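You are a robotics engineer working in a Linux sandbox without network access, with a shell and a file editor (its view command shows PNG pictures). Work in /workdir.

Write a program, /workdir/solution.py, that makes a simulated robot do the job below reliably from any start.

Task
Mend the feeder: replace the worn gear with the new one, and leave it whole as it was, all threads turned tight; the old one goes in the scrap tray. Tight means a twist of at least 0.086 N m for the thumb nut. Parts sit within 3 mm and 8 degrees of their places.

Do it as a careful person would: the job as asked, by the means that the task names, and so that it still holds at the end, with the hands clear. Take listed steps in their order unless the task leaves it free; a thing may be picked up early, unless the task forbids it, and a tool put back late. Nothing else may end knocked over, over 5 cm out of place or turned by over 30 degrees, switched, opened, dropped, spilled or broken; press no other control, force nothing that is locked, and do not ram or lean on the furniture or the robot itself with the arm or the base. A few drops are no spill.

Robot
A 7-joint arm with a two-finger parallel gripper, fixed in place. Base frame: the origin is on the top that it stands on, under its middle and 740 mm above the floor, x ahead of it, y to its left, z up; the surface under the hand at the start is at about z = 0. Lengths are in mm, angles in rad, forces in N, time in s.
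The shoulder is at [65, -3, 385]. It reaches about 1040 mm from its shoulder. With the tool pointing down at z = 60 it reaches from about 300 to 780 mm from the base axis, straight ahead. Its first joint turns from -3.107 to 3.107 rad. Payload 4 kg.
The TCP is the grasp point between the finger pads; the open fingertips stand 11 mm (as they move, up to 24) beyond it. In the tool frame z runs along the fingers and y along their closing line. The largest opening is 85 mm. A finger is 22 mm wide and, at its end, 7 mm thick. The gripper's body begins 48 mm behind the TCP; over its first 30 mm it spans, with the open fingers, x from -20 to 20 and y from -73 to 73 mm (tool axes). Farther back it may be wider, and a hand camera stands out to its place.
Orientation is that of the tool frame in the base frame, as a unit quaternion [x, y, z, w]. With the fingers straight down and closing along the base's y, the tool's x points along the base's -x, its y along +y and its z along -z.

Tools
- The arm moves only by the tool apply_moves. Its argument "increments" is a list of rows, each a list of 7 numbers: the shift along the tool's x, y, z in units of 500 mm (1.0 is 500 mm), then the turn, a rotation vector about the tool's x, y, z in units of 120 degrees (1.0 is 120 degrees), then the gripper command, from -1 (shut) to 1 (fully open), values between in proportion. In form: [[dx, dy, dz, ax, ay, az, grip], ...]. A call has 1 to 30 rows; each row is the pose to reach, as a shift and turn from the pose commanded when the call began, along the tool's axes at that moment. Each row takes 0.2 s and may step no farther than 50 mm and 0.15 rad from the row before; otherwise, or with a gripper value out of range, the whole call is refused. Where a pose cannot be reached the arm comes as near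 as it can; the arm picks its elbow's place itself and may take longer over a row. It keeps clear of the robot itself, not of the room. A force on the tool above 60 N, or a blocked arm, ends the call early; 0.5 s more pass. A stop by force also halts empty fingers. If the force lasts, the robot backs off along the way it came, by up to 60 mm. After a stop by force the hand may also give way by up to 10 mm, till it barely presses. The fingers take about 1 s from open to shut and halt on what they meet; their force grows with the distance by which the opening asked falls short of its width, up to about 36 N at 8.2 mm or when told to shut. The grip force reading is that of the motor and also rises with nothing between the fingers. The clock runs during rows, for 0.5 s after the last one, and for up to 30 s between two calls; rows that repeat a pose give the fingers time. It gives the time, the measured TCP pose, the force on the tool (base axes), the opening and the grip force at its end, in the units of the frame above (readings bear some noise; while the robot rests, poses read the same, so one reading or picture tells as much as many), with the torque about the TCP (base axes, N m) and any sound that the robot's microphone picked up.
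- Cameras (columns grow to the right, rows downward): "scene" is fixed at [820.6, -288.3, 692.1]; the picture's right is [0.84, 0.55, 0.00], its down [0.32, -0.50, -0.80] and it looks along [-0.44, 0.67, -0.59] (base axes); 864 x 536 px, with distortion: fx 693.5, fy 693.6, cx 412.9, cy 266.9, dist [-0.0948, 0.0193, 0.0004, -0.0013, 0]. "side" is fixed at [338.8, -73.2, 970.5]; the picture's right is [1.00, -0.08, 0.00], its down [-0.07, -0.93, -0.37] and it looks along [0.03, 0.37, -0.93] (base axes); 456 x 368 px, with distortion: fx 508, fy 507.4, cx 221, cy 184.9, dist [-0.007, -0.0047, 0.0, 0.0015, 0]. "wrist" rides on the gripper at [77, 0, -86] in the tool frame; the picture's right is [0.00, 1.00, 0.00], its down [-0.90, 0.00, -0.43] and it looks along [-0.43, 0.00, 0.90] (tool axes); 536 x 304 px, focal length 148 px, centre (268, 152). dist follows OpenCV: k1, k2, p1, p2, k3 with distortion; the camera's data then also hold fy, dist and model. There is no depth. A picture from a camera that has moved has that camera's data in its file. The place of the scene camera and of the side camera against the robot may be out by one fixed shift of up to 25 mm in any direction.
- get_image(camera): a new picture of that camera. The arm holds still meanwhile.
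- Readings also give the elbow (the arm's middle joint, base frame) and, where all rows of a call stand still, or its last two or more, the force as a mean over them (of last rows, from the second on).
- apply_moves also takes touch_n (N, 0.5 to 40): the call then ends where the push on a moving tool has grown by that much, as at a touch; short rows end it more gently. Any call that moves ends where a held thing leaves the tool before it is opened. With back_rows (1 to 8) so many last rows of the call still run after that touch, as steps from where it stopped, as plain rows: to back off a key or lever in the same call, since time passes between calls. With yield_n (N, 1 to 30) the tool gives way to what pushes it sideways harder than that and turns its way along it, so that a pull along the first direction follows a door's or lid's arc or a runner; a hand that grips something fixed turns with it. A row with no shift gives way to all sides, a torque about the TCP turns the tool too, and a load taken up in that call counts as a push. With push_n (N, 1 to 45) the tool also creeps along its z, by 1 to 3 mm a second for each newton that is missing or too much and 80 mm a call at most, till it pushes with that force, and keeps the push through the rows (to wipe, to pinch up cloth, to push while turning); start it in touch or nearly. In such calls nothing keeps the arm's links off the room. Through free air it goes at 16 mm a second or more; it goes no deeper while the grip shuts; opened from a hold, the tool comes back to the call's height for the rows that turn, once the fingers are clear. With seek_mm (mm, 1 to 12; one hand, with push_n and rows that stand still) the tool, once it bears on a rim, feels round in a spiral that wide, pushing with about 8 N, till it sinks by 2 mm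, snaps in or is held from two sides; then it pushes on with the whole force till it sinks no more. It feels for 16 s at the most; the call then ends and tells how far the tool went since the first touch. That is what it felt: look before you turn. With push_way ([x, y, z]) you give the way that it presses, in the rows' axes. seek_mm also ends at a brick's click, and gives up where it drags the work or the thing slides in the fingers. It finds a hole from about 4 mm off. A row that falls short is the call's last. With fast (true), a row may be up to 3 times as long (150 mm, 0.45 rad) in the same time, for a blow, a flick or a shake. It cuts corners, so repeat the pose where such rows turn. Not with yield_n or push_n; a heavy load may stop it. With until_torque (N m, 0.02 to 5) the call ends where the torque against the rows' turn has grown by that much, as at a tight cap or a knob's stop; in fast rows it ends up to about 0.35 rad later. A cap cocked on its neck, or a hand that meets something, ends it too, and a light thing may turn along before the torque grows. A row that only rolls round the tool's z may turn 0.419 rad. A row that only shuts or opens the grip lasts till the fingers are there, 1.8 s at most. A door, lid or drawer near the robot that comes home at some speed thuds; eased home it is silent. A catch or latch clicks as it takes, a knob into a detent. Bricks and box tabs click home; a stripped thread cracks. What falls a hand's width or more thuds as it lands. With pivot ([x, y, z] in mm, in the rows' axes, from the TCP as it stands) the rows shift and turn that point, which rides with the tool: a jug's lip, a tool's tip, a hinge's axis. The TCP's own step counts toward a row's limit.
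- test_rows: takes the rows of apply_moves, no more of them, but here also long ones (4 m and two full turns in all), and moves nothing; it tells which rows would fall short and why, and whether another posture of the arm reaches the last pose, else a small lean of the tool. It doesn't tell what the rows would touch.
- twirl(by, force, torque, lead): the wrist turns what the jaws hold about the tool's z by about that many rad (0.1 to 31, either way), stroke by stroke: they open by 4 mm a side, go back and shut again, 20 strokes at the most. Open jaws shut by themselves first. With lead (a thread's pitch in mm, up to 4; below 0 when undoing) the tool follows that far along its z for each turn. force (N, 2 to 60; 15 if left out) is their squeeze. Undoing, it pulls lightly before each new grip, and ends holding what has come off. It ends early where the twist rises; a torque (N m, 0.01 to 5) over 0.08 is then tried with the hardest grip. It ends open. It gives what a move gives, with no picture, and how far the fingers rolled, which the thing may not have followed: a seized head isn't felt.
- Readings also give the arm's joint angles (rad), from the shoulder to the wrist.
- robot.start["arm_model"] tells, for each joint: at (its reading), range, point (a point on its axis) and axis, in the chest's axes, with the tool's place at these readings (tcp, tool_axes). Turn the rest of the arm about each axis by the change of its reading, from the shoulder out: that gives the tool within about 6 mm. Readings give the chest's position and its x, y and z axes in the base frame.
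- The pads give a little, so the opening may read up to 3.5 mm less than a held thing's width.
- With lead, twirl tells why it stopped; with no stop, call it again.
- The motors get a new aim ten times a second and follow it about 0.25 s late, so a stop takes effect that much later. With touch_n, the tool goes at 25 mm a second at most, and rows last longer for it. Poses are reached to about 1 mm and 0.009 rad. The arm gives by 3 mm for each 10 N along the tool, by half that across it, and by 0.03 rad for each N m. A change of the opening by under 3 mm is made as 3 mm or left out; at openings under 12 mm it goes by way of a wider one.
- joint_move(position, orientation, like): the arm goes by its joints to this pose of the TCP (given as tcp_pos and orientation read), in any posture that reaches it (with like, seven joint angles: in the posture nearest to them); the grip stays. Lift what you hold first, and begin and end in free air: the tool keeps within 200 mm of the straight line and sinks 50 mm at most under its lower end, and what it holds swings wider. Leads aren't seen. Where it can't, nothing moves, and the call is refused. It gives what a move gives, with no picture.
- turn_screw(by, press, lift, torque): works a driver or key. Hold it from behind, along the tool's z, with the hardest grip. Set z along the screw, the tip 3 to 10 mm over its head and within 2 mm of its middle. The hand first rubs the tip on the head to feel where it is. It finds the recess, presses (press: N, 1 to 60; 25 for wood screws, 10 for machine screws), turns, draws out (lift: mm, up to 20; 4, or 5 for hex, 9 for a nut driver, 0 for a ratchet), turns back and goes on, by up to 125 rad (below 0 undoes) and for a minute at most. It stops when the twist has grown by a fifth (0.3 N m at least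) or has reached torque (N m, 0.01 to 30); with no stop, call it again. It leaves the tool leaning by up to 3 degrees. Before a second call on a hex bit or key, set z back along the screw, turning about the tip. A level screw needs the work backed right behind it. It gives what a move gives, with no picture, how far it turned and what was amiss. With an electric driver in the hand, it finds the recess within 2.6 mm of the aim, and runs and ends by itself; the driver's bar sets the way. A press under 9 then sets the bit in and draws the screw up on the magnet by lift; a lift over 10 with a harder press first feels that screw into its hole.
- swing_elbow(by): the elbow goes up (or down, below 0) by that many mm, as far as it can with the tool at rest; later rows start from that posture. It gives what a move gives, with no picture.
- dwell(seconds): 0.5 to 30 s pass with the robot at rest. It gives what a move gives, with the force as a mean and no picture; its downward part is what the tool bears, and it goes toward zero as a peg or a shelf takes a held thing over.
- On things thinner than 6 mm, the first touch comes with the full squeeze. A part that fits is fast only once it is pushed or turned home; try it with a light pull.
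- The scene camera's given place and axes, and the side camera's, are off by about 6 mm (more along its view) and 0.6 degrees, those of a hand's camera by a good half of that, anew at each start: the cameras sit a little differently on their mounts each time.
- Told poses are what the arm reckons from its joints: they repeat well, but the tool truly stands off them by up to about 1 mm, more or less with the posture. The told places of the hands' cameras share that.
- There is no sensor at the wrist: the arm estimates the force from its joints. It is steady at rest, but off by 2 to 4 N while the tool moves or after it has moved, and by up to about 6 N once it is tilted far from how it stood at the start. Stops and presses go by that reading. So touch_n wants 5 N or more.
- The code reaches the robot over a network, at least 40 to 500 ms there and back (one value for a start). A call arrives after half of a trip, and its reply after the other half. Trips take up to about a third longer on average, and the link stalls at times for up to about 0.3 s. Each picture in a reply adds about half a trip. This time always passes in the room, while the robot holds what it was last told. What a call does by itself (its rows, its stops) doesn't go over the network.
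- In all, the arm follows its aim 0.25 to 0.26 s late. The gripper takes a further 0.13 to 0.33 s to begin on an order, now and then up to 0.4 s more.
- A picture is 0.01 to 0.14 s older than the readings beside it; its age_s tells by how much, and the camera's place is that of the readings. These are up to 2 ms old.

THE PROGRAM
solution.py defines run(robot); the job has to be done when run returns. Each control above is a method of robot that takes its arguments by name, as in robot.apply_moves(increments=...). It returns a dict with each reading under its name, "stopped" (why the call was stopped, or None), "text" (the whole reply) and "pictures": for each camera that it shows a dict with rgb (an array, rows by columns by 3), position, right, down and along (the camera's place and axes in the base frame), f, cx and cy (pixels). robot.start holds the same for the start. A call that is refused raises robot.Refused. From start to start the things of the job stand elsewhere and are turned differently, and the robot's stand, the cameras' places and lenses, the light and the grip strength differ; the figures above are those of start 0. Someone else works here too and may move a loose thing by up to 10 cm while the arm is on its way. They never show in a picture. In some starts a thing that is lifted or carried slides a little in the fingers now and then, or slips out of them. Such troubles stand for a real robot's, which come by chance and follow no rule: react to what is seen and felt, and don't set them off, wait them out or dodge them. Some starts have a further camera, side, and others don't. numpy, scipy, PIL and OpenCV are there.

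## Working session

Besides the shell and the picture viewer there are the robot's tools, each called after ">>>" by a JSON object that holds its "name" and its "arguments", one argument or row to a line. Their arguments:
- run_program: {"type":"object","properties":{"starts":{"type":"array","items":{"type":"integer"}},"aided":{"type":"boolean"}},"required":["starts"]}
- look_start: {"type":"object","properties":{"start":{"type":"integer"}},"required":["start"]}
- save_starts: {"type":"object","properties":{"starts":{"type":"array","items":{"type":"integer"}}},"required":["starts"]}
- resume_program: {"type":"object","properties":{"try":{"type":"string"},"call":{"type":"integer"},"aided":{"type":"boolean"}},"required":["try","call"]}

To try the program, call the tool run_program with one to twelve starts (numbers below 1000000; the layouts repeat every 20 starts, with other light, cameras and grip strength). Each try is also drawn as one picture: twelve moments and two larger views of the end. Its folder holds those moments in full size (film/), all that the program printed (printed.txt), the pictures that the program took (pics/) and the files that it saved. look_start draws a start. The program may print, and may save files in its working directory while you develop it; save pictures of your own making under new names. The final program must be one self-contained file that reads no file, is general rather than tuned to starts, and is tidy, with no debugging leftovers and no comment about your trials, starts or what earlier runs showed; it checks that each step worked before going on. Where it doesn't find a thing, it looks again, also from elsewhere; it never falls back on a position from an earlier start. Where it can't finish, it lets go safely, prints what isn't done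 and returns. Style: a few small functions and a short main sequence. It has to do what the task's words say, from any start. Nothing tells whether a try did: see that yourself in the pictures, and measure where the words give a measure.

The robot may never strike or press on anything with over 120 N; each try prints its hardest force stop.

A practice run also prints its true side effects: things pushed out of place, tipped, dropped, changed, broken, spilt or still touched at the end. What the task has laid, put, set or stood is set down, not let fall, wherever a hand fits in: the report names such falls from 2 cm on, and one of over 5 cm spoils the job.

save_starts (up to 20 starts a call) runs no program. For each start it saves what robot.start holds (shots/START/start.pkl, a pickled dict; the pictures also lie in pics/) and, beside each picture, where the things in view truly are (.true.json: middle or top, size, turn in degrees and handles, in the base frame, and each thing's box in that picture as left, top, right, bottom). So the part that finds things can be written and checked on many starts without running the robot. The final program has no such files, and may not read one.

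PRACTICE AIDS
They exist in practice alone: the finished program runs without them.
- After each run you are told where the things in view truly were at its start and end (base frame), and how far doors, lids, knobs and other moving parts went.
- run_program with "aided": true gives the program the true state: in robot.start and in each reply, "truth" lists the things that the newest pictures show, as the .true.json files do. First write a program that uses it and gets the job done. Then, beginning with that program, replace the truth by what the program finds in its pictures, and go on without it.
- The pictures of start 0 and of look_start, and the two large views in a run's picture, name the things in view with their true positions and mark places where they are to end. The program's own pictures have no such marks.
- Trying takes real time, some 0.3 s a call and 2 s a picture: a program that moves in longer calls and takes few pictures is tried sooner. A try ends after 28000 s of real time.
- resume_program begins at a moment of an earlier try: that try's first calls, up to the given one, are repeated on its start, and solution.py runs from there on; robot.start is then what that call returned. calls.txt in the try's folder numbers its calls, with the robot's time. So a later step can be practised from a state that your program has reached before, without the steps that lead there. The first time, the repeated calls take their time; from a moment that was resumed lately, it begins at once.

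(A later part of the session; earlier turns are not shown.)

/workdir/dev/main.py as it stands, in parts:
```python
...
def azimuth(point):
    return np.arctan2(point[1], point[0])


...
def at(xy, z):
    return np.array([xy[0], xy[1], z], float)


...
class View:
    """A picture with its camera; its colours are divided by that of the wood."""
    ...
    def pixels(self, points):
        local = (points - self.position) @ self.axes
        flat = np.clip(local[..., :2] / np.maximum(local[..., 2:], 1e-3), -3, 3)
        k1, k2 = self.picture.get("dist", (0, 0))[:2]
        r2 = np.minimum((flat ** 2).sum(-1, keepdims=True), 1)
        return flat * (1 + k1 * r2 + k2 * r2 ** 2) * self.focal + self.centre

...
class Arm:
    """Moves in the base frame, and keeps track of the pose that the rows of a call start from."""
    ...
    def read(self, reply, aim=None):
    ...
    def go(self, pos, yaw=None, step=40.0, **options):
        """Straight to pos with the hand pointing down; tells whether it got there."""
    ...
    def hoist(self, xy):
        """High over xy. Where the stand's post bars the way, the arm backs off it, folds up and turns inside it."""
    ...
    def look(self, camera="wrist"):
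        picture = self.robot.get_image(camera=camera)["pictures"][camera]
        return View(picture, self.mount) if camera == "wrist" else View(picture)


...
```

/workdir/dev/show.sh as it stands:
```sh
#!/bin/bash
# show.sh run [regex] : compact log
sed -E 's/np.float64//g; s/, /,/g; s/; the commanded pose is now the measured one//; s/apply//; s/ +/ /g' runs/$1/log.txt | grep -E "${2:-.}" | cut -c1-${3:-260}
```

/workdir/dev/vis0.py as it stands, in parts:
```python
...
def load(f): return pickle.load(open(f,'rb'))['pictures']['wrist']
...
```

```bash
cd /workdir; dev/show.sh 018_start2 '^1(5[7-9]|6[0-8]) ' 250 | sed -E "s/\('(new|cool|worn|scra)'[^)]*\)//g"; dev/show.sh 014_start5 '^1(3[3-9]|4[0-3]) ' 250 | sed -E "s/\('(new|cool|worn|scra)'[^)]*\)//g" | grep -E "v0|grip|STOP"; f() { grep -E "in_hand<" runs/$1/log.txt | grep -oE "v0[0-9]+" | sed "s#^#runs/$1/#; s#\$#.pkl#"; }; python3 - <<'E'
import pickle,re,cv2,numpy as np
ims=[]
for r,ks in (('018_start2',(-2,-1)),('014_start5',(-4,-3)),('014_start9',(2,3))):
    v=re.findall(r'(v0\d+) in_hand',open(f'runs/{r}/log.txt').read())
    for k in ks:
        im=pickle.load(open(f'runs/{r}/{v[k]}.pkl','rb'))['pic']['rgb'][150:215,240:296,::-1]
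        ims.append(cv2.resize(np.clip(im*1.6,0,255).astype(np.uint8),None,fx=5,fy=5,interpolation=cv2.INTER_CUBIC))
cv2.imwrite('/tmp/m.png',np.hstack(ims))
E
```

```text
157 v032 pick_up   ('thum',7,453,98,-146,0) ('thum',147,477,7,-115,0)  
158 7 grasp<pick_up t809 p[147.2,476.3,29.2] y119.7 tl[-0.1 -0.1] F[-2.9,0.1,-1.0] Tz0.22 w33.2/0 j3 -0.3 j7 0.2 {'touch_n': 8.0} 
159 1 grip<grasp<pick_up t811 p[147.2,476.4,29.5] y119.7 tl[-0.1 -0.1] F[-2.9,0.2,-0.8] Tz0.22 w17.1/37 j3 -0.3 j7 0.2 
160 v033 in_hand<grasp<pick_up   ('thum',7,453,98,-146,0) ('thum',147,477,7,-115,0)  
161 4 pick_up t812 p[147.4,476.1,59.7] y119.7 tl[-0.1 -0.1] F[-1.0,0.0,-1.5] Tz-0.06 w17.1/37 j3 -0.4 j7 0.2 
162 3 travel<fit_on<screw_on t814 p[146.9,475.3,150.2] y119.8 tl[-0.1 0.1] F[-1.8,-0.3,-2.2] Tz-0.05 w17.1/36 j3 -0.5 j7 0.3 
163 5 travel<fit_on<screw_on t815 p[7.0,408.3,150.3] y89.0 tl[0.2 0.4] F[-2.3,0.4,-1.2] Tz0.07 w17.1/36 j3 -0.3 j7 -0.4 
164 1 travel<fit_on<screw_on t816 p[7.4,408.3,139.7] y89.1 tl[0.1 0.2] F[-2.2,1.9,-1.6] Tz0.3 w17.1/37 j3 -0.3 j7 -0.4 
165 v034 in_hand<fit_on<screw_on   ('thum',7,453,98,-146,0) ('thum',7,409,120,-145,0)  
166 1 fit_on<screw_on t817 p[7.0,410.5,134.9] y89.1 tl[0.2 0.3] F[-0.9,0.4,0.1] Tz0.25 w17.1/37 j3 -0.3 j7 -0.4 {'touch_n': 8.0} 
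167 7 fit_on<screw_on t819 p[6.6,410.3,127.6] y89.2 tl[-0.2 -0.3] F[-1.5,-0.1,1.0] Tz0.04 w17.1/37 j3 -0.3 j7 -0.4 {'touch_n': 6.0} STOP stopped in row 7: the force on the tool changed by as much as was asked; the commanded pose now lies on the row's
168 4 press<fit_on<screw_on t821 p[6.8,410.2,127.5] y89.0 tl[-0.2 -0.4] F[-1.2,-1.3,5.3] Tz0.04 w17.1/37 j3 -0.3 j7 -0.4 {'push_n': 5} 
133 v028 in_hand<grasp<pick_up   ('thum',396,143,7,146,0) ('thum',345,199,7,-95,0) 
138 v029 in_hand<fit_on<screw_on   ('thum',476,266,120,-169,0) ('thum',345,199,7,-95,0)  
```

View /tmp/m.png

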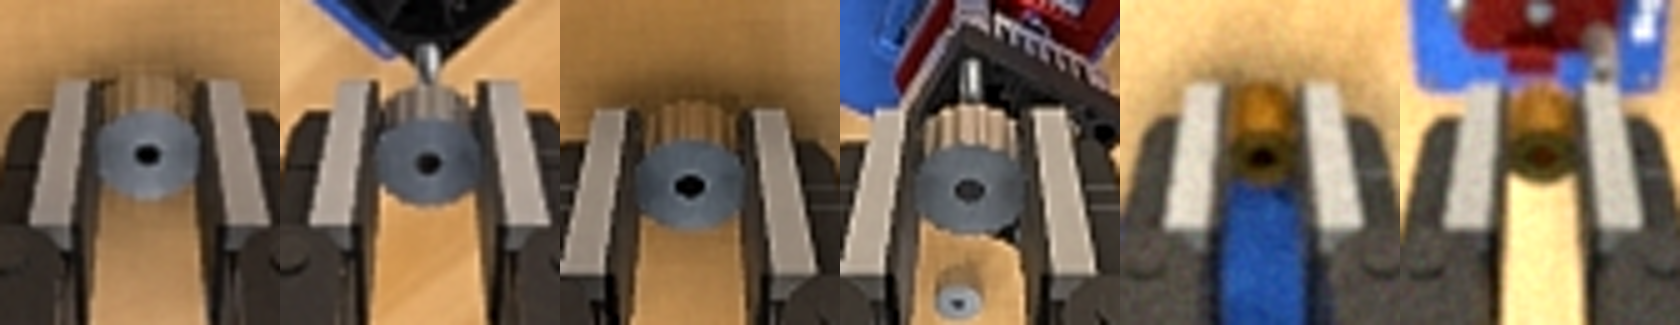

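```bash
cd /workdir; cat > dev/x2.py <<'E'

def run(robot):
    arm = Arm(robot)
    arm.hoist(np.array([600, 0.]))
    cam = robot.start['pictures']['scene']['position']
    p = np.array([700, -60, 110.]); a = azimuth(p - cam)
    arm.opening = 12
    arm.go(at(p, 300), a - np.pi / 2); arm.go(p, a - np.pi / 2); arm.look('scene')
    arm.go(p, a - np.pi); arm.look('scene')
E
cat dev/main.py dev/x2.py dev/wrap.py > solution.py
```

```text
(no output)
```

>>> {"name": "run_program", "arguments": {
  "starts": [19],
  "aided": true
}}

```text
start 19: the program ran to its end; ended at 17 s after 7 calls; force stops 0; side effects: none; picture: runs/019_start19/film.png
truly, at the start (base frame, mm): new gear middle [382.0, 281.0, 8.0], turned 146.0 degrees; cooling fan middle [510.0, 300.0, 81.0], turned 0.0 degrees; thumb nut middle [526.0, 315.0, 98.0], turned 0.0 degrees; thumb nut middle [495.0, 284.0, 98.0], turned 0.0 degrees; worn gear middle [510.0, 300.0, 59.0], turned 0.0 degrees; scrap tray top [650.0, 382.0, 4.0], turned 4.0 degrees; scrap tray middle [650.0, 382.0, 13.0], turned 4.0 degrees; leaflet middle [323.0, 544.0, 133.0], turned -7.0 degrees
truly, at the end (base frame, mm): new gear middle [382.0, 281.0, 8.0], turned 146.0 degrees; cooling fan middle [510.0, 300.0, 81.0], turned 0.0 degrees; thumb nut middle [526.0, 315.0, 98.0], turned 0.0 degrees; thumb nut middle [495.0, 284.0, 98.0], turned 0.0 degrees; worn gear middle [510.0, 300.0, 59.0], turned 0.0 degrees; scrap tray top [650.0, 382.0, 4.0], turned 4.0 degrees
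```

```bash
cd /workdir; python3 - <<'E'
import sys,pickle; sys.path.insert(0,'dev')
from main import *
ims=[]
for k,ax in ((1,0),(2,1)):
    d=pickle.load(open(f'runs/019_start19/v00{k}.pkl','rb')); v=View(d['pic']); R=Rot.from_quat(d['state']['orientation']); p=np.array(d['state']['tcp_pos'])
    im=cv2.resize(np.clip(255*(d['pic']['rgb'][...,::-1]/255.)**0.6,0,255).astype(np.uint8),None,fx=1.5,fy=1.5,interpolation=cv2.INTER_CUBIC)
    for a in range(-100,101,25):
        for z in range(-200,26,25):
            q=np.zeros(3); q[ax]=a; q[2]=z
            u=(v.pixels(p+R.apply(q))+.5)*1.5; cv2.circle(im,tuple(u.astype(int).tolist()),2,(0,0,255) if a==0 or z==0 else (0,255,0) if a>0 else (255,255,0),-1)
    c=int((v.pixels(p)[0])*1.5); ims.append(im[:,max(c-330,0):max(c-330,0)+660])
cv2.imwrite('/tmp/m.png',np.hstack(ims))
E
```

```text
(no output)
```

View /tmp/m.png

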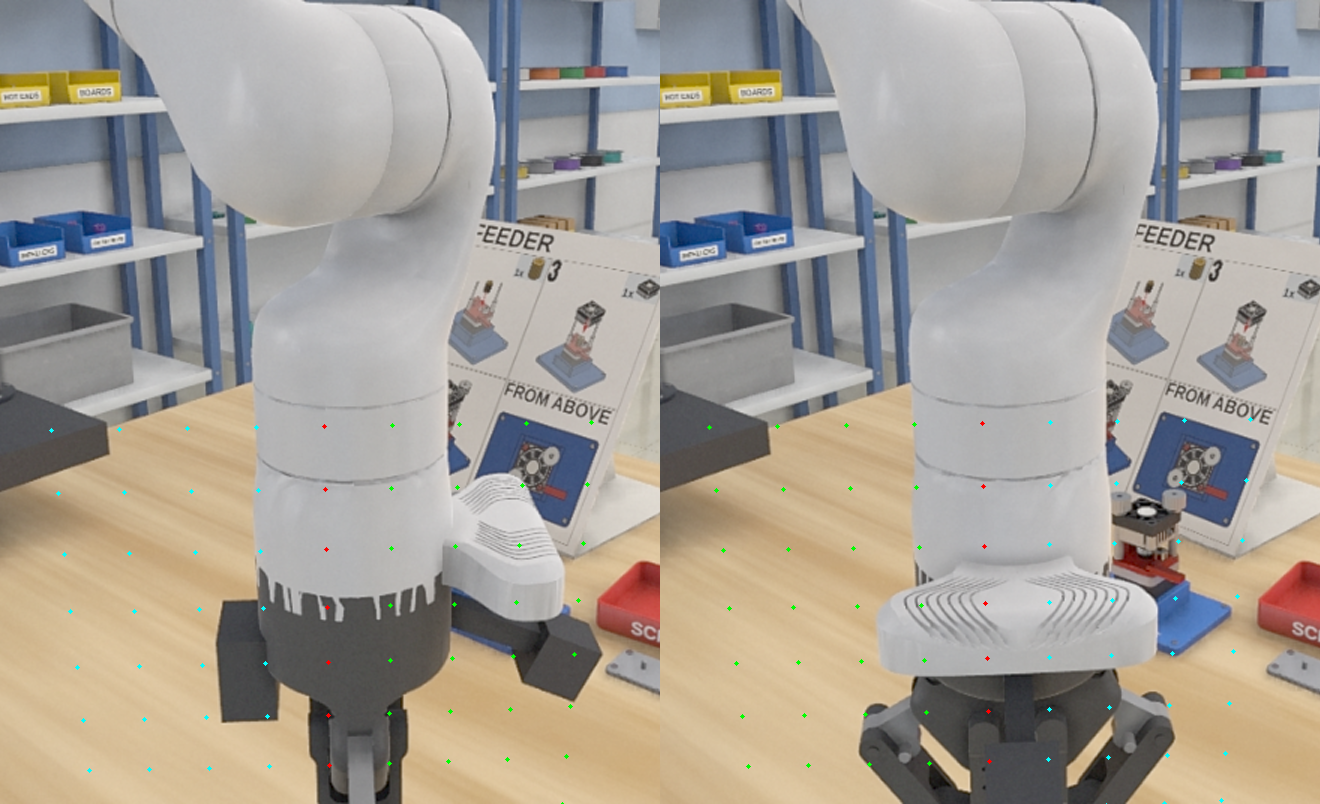

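```bash
cd /workdir && wc -l dev/main.py dev/wrap.py && cat dev/main.py
```

```text
  694 dev/main.py
   54 dev/wrap.py
  748 total
"""Mend the filament feeder: nuts and fan off, worn gear to the scrap tray, new gear on, fan and nuts back.

Lengths are in mm and angles in rad, in the base frame. The hand's yaw is the way from the TCP to its camera.
"""
from dataclasses import dataclass
from typing import Callable

import cv2
import numpy as np
from scipy import ndimage
from scipy.optimize import least_squares
from scipy.spatial.transform import Rotation as Rot

# The feeder, about its motor shaft.
PLATE = np.array([60.0, 42.0])
PLATE_TOP, GEAR_SEAT, FAN_SEAT, NUT_SEAT = 4.0, 51.0, 70.0, 91.0
STUDS = (np.array([15.5, 15.5]), np.array([-15.5, -15.5]))
TRAY_FLOOR = 4.0

# The hand.
CAMERA_OUT = 77.0
WRIST_RANGE = 2.4
CARRY_Z, SURVEY_Z, CLEAR_Z = 150.0, 300.0, 400.0
TOUCH = 6.0
TWIST, PITCH = 0.18, 0.7


class Failed(Exception):
    """The job cannot go on."""


class Retry(Exception):
    """A step has to begin again."""


def note(*a):
    pass


# ---------------------------------------------------------------- colours, as log ratios against the bench's wood

def tints(image):
    red, green, blue = np.moveaxis(np.log(np.maximum(image, 0.02)), -1, 0)
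    return red - green, green - blue, green


def wood(warm, yellow, light):
    return (abs(warm - 0.02) < 0.13) & (abs(yellow - 0.03) < 0.22) & (light > -1.1)


def blue(warm, yellow, light):
    return (warm < -0.4) & (yellow < -0.6)


def red(warm, yellow, light):
    return warm > 0.6


def brass(warm, yellow, light):
    return (yellow > 0.28) & (warm < 0.5) & (light < -0.35)


def grey(warm, yellow, light):
    return (abs(warm + 0.24) < 0.14) & (abs(yellow + 0.42) < 0.2) & (light > -1.2)


def black(warm, yellow, light):
    return (light < -1.1) & (abs(warm + 0.1) < 0.35) & (abs(yellow + 0.25) < 0.4)


@dataclass
class Part:
    name: str
    width: float
    height: float
    hold: float         # height of the TCP over the part's foot when gripped
    colour: Callable
    mark: tuple         # round mark on its top: radius, radius of the face round it, +1 light or -1 dark
    place: np.ndarray = None
    yaw: float = 0.0


def new_parts():
    return (Part("new gear", 11.7, 15, 31.3, brass, (2.5, 5.2, -1)),
            Part("worn gear", 11.5, 15, 31.8, black, (2.5, 5.2, 1)),
            Part("fan", 40, 21, 31.4, black, (7.3, 11.0, 1)),
            [Part("thumb nut", 17, 14, 29.5, grey, (2.2, 6.5, -1)) for _ in STUDS])


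# ---------------------------------------------------------------- geometry

def heading(angle):
    return np.array([np.cos(angle), np.sin(angle)])


def azimuth(point):
    return np.arctan2(point[1], point[0])


def nearest(angle, to, period=2 * np.pi):
    return angle + period * np.round((to - angle) / period)


def turned(points, angle):
    return np.asarray(points) @ np.array([heading(angle), heading(angle + np.pi / 2)])


def at(xy, z):
    return np.array([xy[0], xy[1], z], float)


def pointing_down(yaw):
    return Rot.from_euler("xz", [np.pi, yaw])


def grid(centre, half, step):
    ticks = np.arange(-round(half / step), round(half / step) + 1) * step
    return np.dstack(np.meshgrid(centre[0] + ticks, centre[1] + ticks))


def grown(mask, cells):
    return ndimage.distance_transform_edt(~mask) <= cells if mask.any() else mask


def blobs(mask):
    labels, count = ndimage.label(mask, np.ones((3, 3)))
    return [labels == k for k in range(1, count + 1)]


# ---------------------------------------------------------------- pictures

class View:
    """A picture with its camera; its colours are divided by that of the wood."""

    def __init__(self, picture, mount=np.zeros(6)):
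        self.picture = picture
        self.centre = np.array([picture["cx"], picture["cy"]]) - 0.5
        self.focal = np.array([picture["f"], picture.get("fy", picture["f"])])
        self.remount(mount)
        image = picture["rgb"].astype(np.float32) + 8
        warm, yellow, light = tints(image)
        bench = (warm > 0.08) & (warm < 0.55) & (yellow > 0.22) & (light > 4.0)
        self.image = image / np.median(image[bench] if bench.any() else image.reshape(-1, 3), axis=0)

    def remount(self, mount):
        told = Rot.from_matrix(np.column_stack([self.picture[k] for k in ("right", "down", "along")]))
        self.position = self.picture["position"] + told.apply(mount[:3])
        self.axes = (told * Rot.from_rotvec(mount[3:])).as_matrix()

    def pixels(self, points):
        local = (points - self.position) @ self.axes
        flat = np.clip(local[..., :2] / np.maximum(local[..., 2:], 1e-3), -3, 3)
        k1, k2 = self.picture.get("dist", (0, 0))[:2]
        r2 = np.minimum((flat ** 2).sum(-1, keepdims=True), 1)
        return flat * (1 + k1 * r2 + k2 * r2 ** 2) * self.focal + self.centre

    def hits(self, pixels, z):
        rays = np.insert((pixels - self.centre) / self.focal, 2, 1, axis=-1) @ self.axes.T
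        return self.position[:2] + rays[..., :2] * (z - self.position[2]) / rays[..., 2:]

    def plan(self, xy, z, without_hand=False):
        """The colours seen at the points xy of the level z; NaN where they are out of sight."""
        pixels = self.pixels(np.insert(xy, 2, z, axis=-1)).astype(np.float32)
        colours = cv2.remap(self.image, pixels, None, cv2.INTER_CUBIC, borderValue=[np.nan] * 3)
        if without_hand:
            across, below = np.moveaxis((pixels - self.centre) / self.focal, -1, 0)
            colours[below > 0.7 * np.maximum(abs(across) - 0.47, 0) - 0.03] = np.nan
        return colours


def find_mark(view, part, guess, z, reach):
    """The middle of the round mark on a part's top at the level z, and the mark's contrast."""
    inner, outer, sign = part.mark
    step = 0.2
    radii = np.linalg.norm(grid((0, 0), outer + 1, step), axis=2)
    disc = np.clip(inner - radii + 0.5, 0, 1)
    ring = np.clip(np.minimum(radii - inner, outer - radii) + 0.5, 0, 1)
    xy = grid(guess, reach + outer + 1, step)
    shade = np.nan_to_num(view.plan(xy, z)[..., 1])
    shade = np.log(np.maximum(shade, 0.05)) if sign < 0 else shade
    score = sign * cv2.filter2D(shade, -1, disc / disc.sum() - ring / ring.sum())
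    score[np.linalg.norm(xy - guess[:2], axis=2) > reach] = -9
    peak = np.unravel_index(score.argmax(), score.shape)
    weights = np.maximum(score - score[peak] + 0.06 * abs(score[peak]), 0) * (np.linalg.norm(xy - xy[peak], axis=2) < 2)
    return np.tensordot(weights, xy) / max(weights.sum(), 1e-9), score[peak]


def find_plates(view, centre, half):
    """Blue patches about as large as the feeder's plate: (share of wood round it, middle, size, yaw), best first."""
    xy = grid(centre, half, 3.0)
    colours = view.plan(xy, PLATE_TOP)
    is_wood, found = wood(*tints(colours)), []
    for patch in blobs(ndimage.binary_closing(blue(*tints(colours)), iterations=2)):
        if 2500 < 9 * patch.sum() < 20000:
            middle, size, angle = cv2.minAreaRect(xy[patch].astype(np.float32))
            share = is_wood[grown(patch, 9) & ~grown(patch, 3)].mean()
            if share > 0.3 and 250 < np.linalg.norm(middle) < 850 and max(size) < 220:
                yaw = np.radians(angle + 90 * (size[0] < size[1]))
                found.append((share, np.array(middle), np.sort(size)[::-1], yaw))
    return sorted(found, key=lambda plate: -plate[0])


def plate_edges(view, centre, yaw):
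    """Pixels on the plate's outline where it borders on wood, with the outward normal of each in the plate's axes."""
    across = np.arange(-7, 7.01, 0.25)
    pixels, normals = [], []
    for normal in np.array([(1, 0), (-1, 0), (0, 1), (0, -1)]):
        along = normal[::-1] * (PLATE - 12)
        stations = normal * PLATE + np.outer(np.linspace(-1, 1, 12), along)
        xy = centre + turned(stations[:, None] + across[:, None] * normal, yaw)
        for line, colours in zip(xy, view.plan(xy, PLATE_TOP)):
            if wood(*tints(colours[-8:])).all() and blue(*tints(colours[:8])).all():
                blueness = colours[:, 2] - colours[:, 0]
                inside, outside = blueness[:8].mean(), blueness[-8:].mean()
                share = np.clip(((blueness - outside) / (inside - outside) - 0.2) / 0.6, 0, 1).mean()
                pixels.append(view.pixels(at(line[0] + share * (line[-1] - line[0]), PLATE_TOP)))
                normals.append(normal)
    return np.reshape(pixels, (-1, 2)), np.reshape(normals, (-1, 2))


def fit_feeder(views, fan, centre, yaw):
    """Fits the camera's mount and the feeder's pose to the fan's hub and the plate's outline in all views."""
    prior = np.array([4, 4, 7, 0.006, 0.006, 0.006, 50, 50, 1, 0.6, 0.6])
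    first = np.r_[np.zeros(6), centre, yaw, PLATE]

    def misfits(guess):
        parts = [(guess - first) / prior]
        for view, hub, (pixels, normals) in zip(views, hubs, edges):
            view.remount(guess[:6])
            outline = turned(view.hits(pixels, PLATE_TOP) - guess[6:8], -guess[8])
            parts += [(view.hits(hub, NUT_SEAT) - guess[6:8]) / 0.15,
                      ((outline * normals).sum(1) - abs(normals) @ guess[9:]) / 0.8]
        return np.concatenate(parts)

    best = first
    for reach in (12, 3, 3):
        hubs = [v.pixels(at(find_mark(v, fan, best[6:8], NUT_SEAT, reach)[0], NUT_SEAT)) for v in views]
        edges = [plate_edges(v, best[6:8], best[8]) for v in views]
        best = least_squares(misfits, best, loss="soft_l1", x_scale=prior).x
    scatter = np.sqrt(np.mean(misfits(best) ** 2))
    note('fit', best, scatter, [len(e[0]) for e in edges], np.array([v.hits(h, NUT_SEAT) - best[6:8] for v, h in zip(views, hubs)]).ravel())
    return best[:6], best[6:8], best[8], scatter


# ---------------------------------------------------------------- the bench round the feeder

class Bench:
    """A plan of the bench from the newest pictures, and how high things stand on it."""
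    STEP = 3.0

    def __init__(self, centre, yaw):
        self.centre, self.yaw = centre, yaw
        self.xy = grid(centre, 480, self.STEP)
        self.radius = np.linalg.norm(self.xy - centre, axis=2)
        self.plate = (abs(turned(self.xy - centre, -yaw)) < PLATE + 2).all(2)
        self.colours = np.full((*self.radius.shape, 3), np.nan, np.float32)
        self.walls = self.heights = None

    def add(self, view):
        colours = view.plan(self.xy, 0.0, without_hand=True)
        seen = np.isfinite(colours[..., 0])
        self.colours[seen] = colours[seen]

    def raise_walls(self):
        """Takes all that is wide and not wood (leaflet, robot's stand, floor) for walls that lean away."""
        shades = tints(self.colours)
        strange = ~wood(*shades) & ~grown(red(*shades), 3) & ~grown(self.plate, 4)
        core = ndimage.distance_transform_edt(ndimage.binary_fill_holes(strange) & ~grown(wood(*shades), 0) | ndimage.binary_closing(strange, iterations=2)) > 12
        self.walls = grown(core, 15) & ~wood(*shades) | grown(core, 11)
        slope = np.clip(15 + 2.3 * (self.radius - self.radius[self.walls].min(initial=480)), 0, 275)
        self.heights = np.maximum.reduce([slope * self.walls, 6 * self.plate, 58 * (self.radius < 56) * self.plate,
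                                          106 * (self.radius < 32), 95 * (np.linalg.norm(self.xy, axis=2) < 235)])

    def clutter(self):
        return ~wood(*tints(self.colours)) | (self.heights > 0)

    def safe_z(self, start, end):
        """The lowest TCP height at which the hand, turned any way, passes over all between two points."""
        way = end[:2] - start[:2]
        along = np.clip((self.xy - start[:2]) @ way / max(way @ way, 1e-6), 0, 1)
        off = np.linalg.norm(self.xy - start[:2] - along[..., None] * way, axis=2)
        return max(self.heights[off < reach].max(initial=0) + over for reach, over in ((45, 44), (85, -35), (112, -55)))

    def free_spot(self, avoid=()):
        """The nearest clear spot for putting a part by."""
        room = ndimage.distance_transform_edt(~self.clutter()) * self.STEP
        off_walls = ndimage.distance_transform_edt(~self.walls) * self.STEP
        reach = np.linalg.norm(self.xy, axis=2)
        for place in avoid:
            room = np.minimum(room, np.linalg.norm(self.xy - place[:2], axis=2) - 20)
        cost = (self.radius + 8 * np.maximum(50 - room, 0) + 3 * np.maximum(130 - off_walls, 0)
                + 3 * np.maximum(125 - self.radius, 0) + 5 * np.maximum(abs(reach - 530) - 150, 0))
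        return self.xy[np.unravel_index(cost.argmin(), cost.shape)]

    def best_yaw(self, tcp, part, opening, yaws, now):
        """Of the given yaws, that which leaves the hand most room at tcp."""
        heights = np.maximum(self.heights, 25 * (self.clutter() & ~grown(self.plate, 2)))
        distance = np.linalg.norm(self.xy - tcp[:2], axis=2)
        near = (heights > 0) & (distance < 160) & ((distance > 0.75 * part.width + 8) | (self.heights > 0))
        points, tops = self.xy[near] - tcp[:2], heights[near] - tcp[2]
        boxes = ((0, 11, opening / 2 + 9, -25), (0, 15, opening / 2 + 30, 10), (0, 38, opening / 2 + 35, 48), (65, 35, 45, 65))

        def cost(yaw):
            x, y = turned(points, -yaw).T
            gaps = [np.linalg.norm(np.maximum([abs(x - middle) - long, abs(y) - wide, low - tops], 0), axis=0).min(initial=99)
                    for middle, long, wide, low in boxes]
            return np.exp(-np.array(gaps) / 8).sum() + 0.02 * abs(yaw - now) + 0.01 * (yaw - azimuth(tcp)) ** 2

        return min(yaws, key=cost)

    def sightings(self, part):
        """Patches on the bench with the part's colour and about its size."""
        area = part.width ** 2
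        mask = part.colour(*tints(self.colours)) & ~self.walls & (self.radius > 34)
        if part.width > 30:
            mask = ndimage.binary_fill_holes(ndimage.binary_closing(mask))
        return [self.xy[patch].mean(0) for patch in blobs(mask) if 0.1 * area < patch.sum() * self.STEP ** 2 < 4 * area]

    def tray(self):
        """The middle of the red tray nearest to the feeder, or None."""
        mask = ndimage.binary_fill_holes(red(*tints(self.colours))) & ~self.plate
        trays = [self.xy[patch].mean(0) for patch in blobs(mask) if 7000 < patch.sum() * self.STEP ** 2 < 20000]
        return min(trays, key=lambda xy: np.linalg.norm(xy - self.centre), default=None)


# ---------------------------------------------------------------- the arm

class Arm:
    """Moves in the base frame, and keeps track of the pose that the rows of a call start from."""

    def __init__(self, robot):
        self.robot = robot
        self.opening = 85.0
        self.mount = np.zeros(6)
        self.base = np.array(robot.start["arm_model"]["point"][0][:2])
        self.read(robot.start)

    def read(self, reply, aim=None):
        self.reply = reply
        self.pos, self.turn = np.array(reply["tcp_pos"], float), Rot.from_quat(reply["orientation"])
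        self.width, self.stopped = reply["grip_width"], reply.get("stopped")
        self.yaw = nearest(azimuth(self.turn.apply([0, 1, 0])) + np.pi / 2, azimuth(self.pos) + reply["joint angles"][6])
        self.aim = self.pos, self.turn
        if aim and not self.stopped:
            shift, twist = self.pos - aim[0], (aim[1].inv() * self.turn).as_rotvec()
            if np.linalg.norm(shift) < 2.5 and np.linalg.norm(twist) < 0.025:
                self.aim = aim[0] + 0.3 * shift, aim[1] * Rot.from_rotvec(0.3 * twist)

    def rows(self, poses, **options):
        pos, turn = self.aim
        rows = [[*turn.inv().apply(p - pos) / 500, *(turn.inv() * t).as_rotvec(degrees=True) / 120, self.opening / 42.5 - 1]
                for p, t in poses]
        self.read(self.robot.apply_moves(increments=np.array(rows).tolist(), **options), None if "push_n" in options else poses[-1])

    def go(self, pos, yaw=None, step=40.0, **options):
        """Straight to pos with the hand pointing down; tells whether it got there."""
        yaw = self.yaw if yaw is None else yaw
        start, yaw0 = self.aim[0], self.yaw
        count = int(max(np.linalg.norm(pos - start) / step, abs(yaw - yaw0) / 0.125)) + 1
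        poses = [(start + (pos - start) * k, pointing_down(yaw0 + (yaw - yaw0) * k)) for k in np.arange(1, count + 1) / count]
        for first in range(0, count, 24):
            self.rows(poses[first:first + 24], **options)
            if self.stopped:
                return False
        return np.linalg.norm(self.pos - pos) < 3

    def grip(self, opening):
        self.opening = opening
        self.rows([self.aim])

    def press(self, force, **options):
        self.rows([self.aim] * 4, push_n=force, **options)

    def twirl(self, **options):
        self.read(self.robot.twirl(**options))
        self.opening = self.width if self.reply["finger_force"] < 10 else 0.0

    def raise_elbow(self):
        if abs(self.reply["joint angles"][2]) > 0.5:
            self.read(self.robot.swing_elbow(by=300))

    def swing_to(self, bearing, reach, z):
        """By the joints to a pose with the elbow up and the wrist in the middle of its range."""
        lean = (reach - 350) / 450
        try:
            self.read(self.robot.joint_move(position=at(self.base + reach * heading(bearing), z).tolist(),
                                            orientation=pointing_down(bearing).as_quat().tolist(),
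                                            like=[bearing, lean, 0, 1.6 - lean, 0, 1.5, 0]))
            return True
        except self.robot.Refused:
            return False

    def hoist(self, xy):
        """High over xy. Where the stand's post bars the way, the arm backs off it, folds up and turns inside it."""
        goal, reach = azimuth(xy - self.base), np.linalg.norm(xy - self.base)
        self.go(at(self.pos, CLEAR_Z))
        if self.swing_to(goal, reach, CLEAR_Z):
            return
        here = azimuth(self.pos[:2] - self.base)
        side = np.sign(here - goal)
        back, past = np.clip(here + 0.6 * side, -2.9, 2.9), goal - 0.6 * side
        self.go(at(self.base + 420 * heading(back), CLEAR_Z + 50), self.yaw + back - here)
        for pose in ((back, 400, 480), (back, 100, 560), (past, 100, 560), (past, 400, 480), (goal, reach, CLEAR_Z)):
            arrived = self.swing_to(*pose)
            note(pose, arrived, self.reply['joint angles'], self.reply['elbow'])
        if not arrived:
            self.go(at(xy, CLEAR_Z), goal)
            self.raise_elbow()

    def look(self, camera="wrist"):
        picture = self.robot.get_image(camera=camera)["pictures"][camera]
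        return View(picture, self.mount) if camera == "wrist" else View(picture)


def in_range(yaws, xy):
    """Those of the yaws that the wrist can take over xy."""
    yaws = nearest(np.asarray(yaws, float), azimuth(xy))
    return yaws[abs(yaws - azimuth(xy)) < WRIST_RANGE]


def travel(arm, bench, pos, yaw):
    """Up, across at a safe height and down to pos."""
    z = max(bench.safe_z(arm.pos, pos), CARRY_Z if np.linalg.norm(pos[:2] - arm.pos[:2]) > 90 else 0, min(pos[2], CARRY_Z))
    if arm.pos[2] < z - 3:
        arm.go(at(arm.aim[0], z))
    if not arm.go(at(pos, max(z, pos[2])), yaw):
        arm.raise_elbow()
        if not arm.go(at(pos, max(z, pos[2])), yaw):
            raise Retry("the arm falls short")
    if pos[2] < z - 1 and not arm.go(pos, yaw, step=25):
        raise Retry("the way down is blocked")


def look_down(arm, bench, xy, z, yaw):
    """A picture from right over xy."""
    tcp = xy - CAMERA_OUT * heading(yaw)
    travel(arm, bench, at(tcp, max(z, bench.safe_z(tcp, tcp))), yaw)
    view = arm.look()
    bench.add(view)
    return view


# ---------------------------------------------------------------- finding things

def find_feeder(arm):
    """Middle and yaw of the blue plate, seen from above."""
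    seen = [plate for picture in arm.robot.start["pictures"].values() for plate in find_plates(View(picture), (0, 0), 900)]
    guesses = [plate[1] for plate in sorted(seen, key=lambda plate: -plate[0])]
    for guess in guesses + [500 * heading(angle) for angle in (0.5, -0.3, 1.2, -1.0)]:
        arm.hoist(guess)
        for _ in range(2):
            plates = [p for p in find_plates(arm.look(), guess, 450) if abs(p[2] - 2 * PLATE).max() < 18]
            if not plates:
                break
            _, guess, _, yaw = plates[0]
            if arm.pos[2] < CLEAR_Z - 20:
                return guess, yaw
            arm.go(at(guess - CAMERA_OUT * heading(arm.yaw), SURVEY_Z + 10))
    raise Failed("the feeder was not found")


def measure_feeder(arm, fan, centre, yaw):
    """Looks at the feeder from all round: this gives its exact pose and the hand camera's true mount."""
    views = []
    for turn in azimuth(centre) + np.array([-2.1, 0, 2.1]):
        if not views:
            arm.go(at(centre, 220), turn)
        for back in (0, 65):
            arm.go(at(centre - back * heading(turn), 140), turn)
            views.append(arm.look())
    arm.mount, centre, yaw, scatter = fit_feeder(views, fan, centre, yaw)
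    if scatter > 2:
        raise Failed("the feeder could not be measured")
    return Bench(centre, nearest(yaw, azimuth(centre) - 0.4, np.pi))


def survey(arm, bench):
    """Maps the bench from high over the feeder."""
    arm.go(at(arm.aim[0], max(arm.pos[2], 200)))
    for turn in sorted(azimuth(bench.centre) + np.array([-1.05, 0, 1.05]), key=lambda turn: turn * np.sign(azimuth(bench.centre) - arm.yaw)):
        arm.go(at(bench.centre - 55 * heading(turn), SURVEY_Z), turn)
        bench.add(arm.look())
    bench.raise_walls()


def inspect(arm, bench, part, guess):
    """Looks closely at guess; True if the part stands there, and then its place is noted."""
    for _ in range(2):
        yaws = in_range(arm.yaw + np.arange(-6, 6) * np.pi / 6, guess)
        yaw = min(yaws, key=lambda y: bench.safe_z(*[guess - CAMERA_OUT * heading(y)] * 2) / 40 + abs(y - arm.yaw))
        view = look_down(arm, bench, guess, 110, yaw)
        near = [xy for xy in bench.sightings(part) if np.linalg.norm(xy - guess) < 25]
        if not near:
            return False
        middle = min(near, key=lambda xy: np.linalg.norm(xy - guess))
        place, contrast = find_mark(view, part, middle, part.height, 5)
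        note('inspect', part.name, guess, middle, place, contrast)
        if np.linalg.norm(place - guess) < 12:
            break
        guess = place
    if contrast < 0.12:
        return False
    part.place = at(place, 0)
    if part.width > 30:
        xy = grid(place, 32, 0.5)
        spokes = ((xy - place) @ [1, 1j])[black(*tints(view.plan(xy, part.height)))]
        part.yaw = nearest(np.angle(-(spokes ** 4).sum()) / 4, part.yaw, np.pi / 2)
    return True


def locate(arm, bench, part, others=()):
    """Finds a loose part: first where it was last, then all over the bench, from more and more sides."""
    if part.place is not None and inspect(arm, bench, part, part.place[:2]):
        return
    last = bench.centre if part.place is None else part.place[:2]
    tried = [other.place[:2] for other in others if other.place is not None]
    for side in (None, "above", *np.arange(6) * np.pi / 3):
        if side == "above":
            survey(arm, bench)
        elif side is not None:
            post = bench.centre + 170 * heading(side)
            if not 330 < np.linalg.norm(post) < 740:
                continue
            look_down(arm, bench, post, 230, azimuth(post))
        for guess in sorted(bench.sightings(part), key=lambda xy: np.linalg.norm(xy - last))[:3]:
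            if all(np.linalg.norm(guess - xy) > 12 for xy in tried) and 260 < np.linalg.norm(guess) < 830:
                if inspect(arm, bench, part, guess):
                    return
                tried.append(guess)
    raise Failed(f"the {part.name} was not found")


# ---------------------------------------------------------------- handling

def holds(arm, part):
    return -4 < arm.width - part.width < 2


def check_hold(arm, part):
    if not holds(arm, part):
        raise Retry(f"the {part.name} is not in the fingers")


def in_hand(arm, part, depth):
    """How far the middle of the held part's top, depth under the TCP, stands off the hand's axis."""
    place, contrast = find_mark(arm.look(), part, arm.pos[:2], arm.pos[2] - depth, 6)
    off = arm.turn.inv().apply(at(place, arm.pos[2] - depth) - arm.pos)
    note('in_hand', part.name, off, contrast)
    return off[:2]


def grasp(arm, part, foot, yaw):
    """Lowers the open fingers round the part that stands at foot, and shuts them."""
    if not arm.go(foot + [0, 0, part.hold], yaw, step=4, touch_n=TOUCH + 2):
        raise Retry(f"the fingers met something beside the {part.name}")
    arm.grip(0)
    check_hold(arm, part)
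    part.depth = arm.pos[2] - foot[2] - part.height
    part.off = in_hand(arm, part, part.depth)


def pick_up(arm, bench, part, others=()):
    locate(arm, bench, part, others)
    opening = part.width + 16
    yaws = part.yaw + np.array([0, -1, 1]) * np.pi / 2 if part.width > 30 else np.arange(24) * np.pi / 12
    yaw = bench.best_yaw(part.place + [0, 0, part.hold], part, opening, in_range(yaws, part.place), arm.yaw)
    arm.opening = opening
    travel(arm, bench, part.place + [0, 0, part.hold + 28], yaw)
    place, contrast = find_mark(arm.look(), part, part.place[:2], part.height, 7)
    note('close', part.name, place, contrast)
    if contrast < 0.12:
        raise Retry(f"the {part.name} has moved")
    part.place = at(place, 0)
    grasp(arm, part, part.place, yaw)
    part.turn = nearest(0, yaw - part.yaw, np.pi / 2)
    arm.go(at(arm.aim[0], arm.pos[2] + 30), step=10)
    check_hold(arm, part)


def let_go(arm, opening, rise):
    arm.grip(opening)
    arm.go(arm.aim[0] + [0, 0, rise], step=8)


def set_down(arm, bench, part, foot):
    opening = part.width + 14
    yaws = in_range(arm.yaw + np.arange(24) * np.pi / 12, foot)
    yaw = bench.best_yaw(foot + [0, 0, part.hold], part, opening, yaws, arm.yaw)
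    travel(arm, bench, foot + [0, 0, part.hold + 12], yaw)
    check_hold(arm, part)
    arm.go(foot + [0, 0, part.hold - 7], yaw, step=2, touch_n=TOUCH)
    part.place, part.yaw = at(arm.pos, foot[2]), yaw - part.turn
    let_go(arm, opening, 35)


def put_by(arm, bench, part, others):
    avoid = [other.place for other in others if other.place is not None]
    for _ in range(3):
        spot = bench.free_spot(avoid)
        look_down(arm, bench, spot, CARRY_Z, arm.yaw)
        check_hold(arm, part)
        if not bench.clutter()[np.linalg.norm(bench.xy - spot, axis=2) < 38].any():
            break
    set_down(arm, bench, part, at(spot, 0))


def fit_on(arm, bench, part, seat, yaw, drop, force):
    """Lowers the held part over its shaft or studs, feeling for the way in; drop is the depth of that way."""
    home = seat[2] + part.hold
    travel(arm, bench, at(seat, max(CARRY_Z - 10, home + drop + 8)), yaw)
    check_hold(arm, part)
    off = in_hand(arm, part, part.depth)
    goal = seat[:2] - off[0] * heading(yaw)
    arm.go(at(goal, home + drop + 5), yaw, step=6, touch_n=TOUCH + 2)
    arm.go(at(goal, home - 3), yaw, step=2, touch_n=TOUCH)
    note('fit', part.name, arm.pos[2] - home)
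    if arm.pos[2] > home + min(drop / 2, 4):
        arm.press(force, seek_mm=3)
    elif force:
        arm.press(force)
    note('fit2', part.name, arm.pos[2] - home)
    return arm.pos[2] - home


# ---------------------------------------------------------------- the steps of the job

def unscrew(arm, bench, nut, stud):
    arm.opening = nut.width + 12
    yaw = azimuth(stud)
    travel(arm, bench, at(stud, NUT_SEAT + nut.hold + 15), yaw)
    if not arm.go(at(stud, NUT_SEAT + nut.hold - 0.5), yaw, step=4, touch_n=TOUCH + 2):
        raise Retry("the fingers met something beside the nut")
    for _ in range(6):
        arm.twirl(by=-31, lead=-PITCH)
        if arm.opening == 0:
            break
    check_hold(arm, nut)
    nut.turn = 0
    arm.go(at(arm.pos, CARRY_Z), step=8)
    arm.go(arm.aim[0], azimuth(stud))
    arm.raise_elbow()


def take_off(arm, bench, part, seat, opening):
    arm.opening = opening
    travel(arm, bench, at(seat, CARRY_Z - 15), bench.yaw)
    grasp(arm, part, seat, bench.yaw)
    part.turn = 0
    arm.go(at(seat, CARRY_Z), bench.yaw, step=6)
    check_hold(arm, part)


def scrap(arm, bench, gear):
    tray = bench.tray()
    look_down(arm, bench, tray, 200, arm.yaw)
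    set_down(arm, bench, gear, at(bench.tray(), TRAY_FLOOR))


def screw_on(arm, bench, nut, stud):
    fit_on(arm, bench, nut, at(stud, NUT_SEAT + 4.7), azimuth(stud), 4.8, 5)
    for _ in range(6):
        arm.twirl(by=31, lead=PITCH, torque=TWIST)
        if arm.stopped:
            break
    let_go(arm, nut.width + 12, 30)
    arm.go(arm.aim[0], azimuth(stud))
    arm.raise_elbow()
    arm.look()


def run(robot):
    arm = Arm(robot)
    gear, worn, fan, nuts = new_parts()
    bench = measure_feeder(arm, fan, *find_feeder(arm))
    survey(arm, bench)
    studs = [bench.centre + turned(stud, bench.yaw) for stud in STUDS]
    for nut, stud in zip(nuts, studs):
        unscrew(arm, bench, nut, stud)
        put_by(arm, bench, nut, nuts)
    take_off(arm, bench, fan, at(bench.centre, FAN_SEAT), 58)
    put_by(arm, bench, fan, nuts)
    take_off(arm, bench, worn, at(bench.centre, GEAR_SEAT), 17.5)
    scrap(arm, bench, worn)
    pick_up(arm, bench, gear)
    fit_on(arm, bench, gear, at(bench.centre, GEAR_SEAT), bench.yaw, 12.5, 12)
    let_go(arm, 17.5, 50)
    pick_up(arm, bench, fan)
    fit_on(arm, bench, fan, at(bench.centre, FAN_SEAT), bench.yaw + fan.turn, 30.5, 12)
    let_go(arm, 58, 40)
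    for nut, stud in zip(nuts, studs):
        pick_up(arm, bench, nut)
        screw_on(arm, bench, nut, stud)
    arm.go(at(bench.centre - 60 * heading(arm.yaw), 220))
    arm.look()
```

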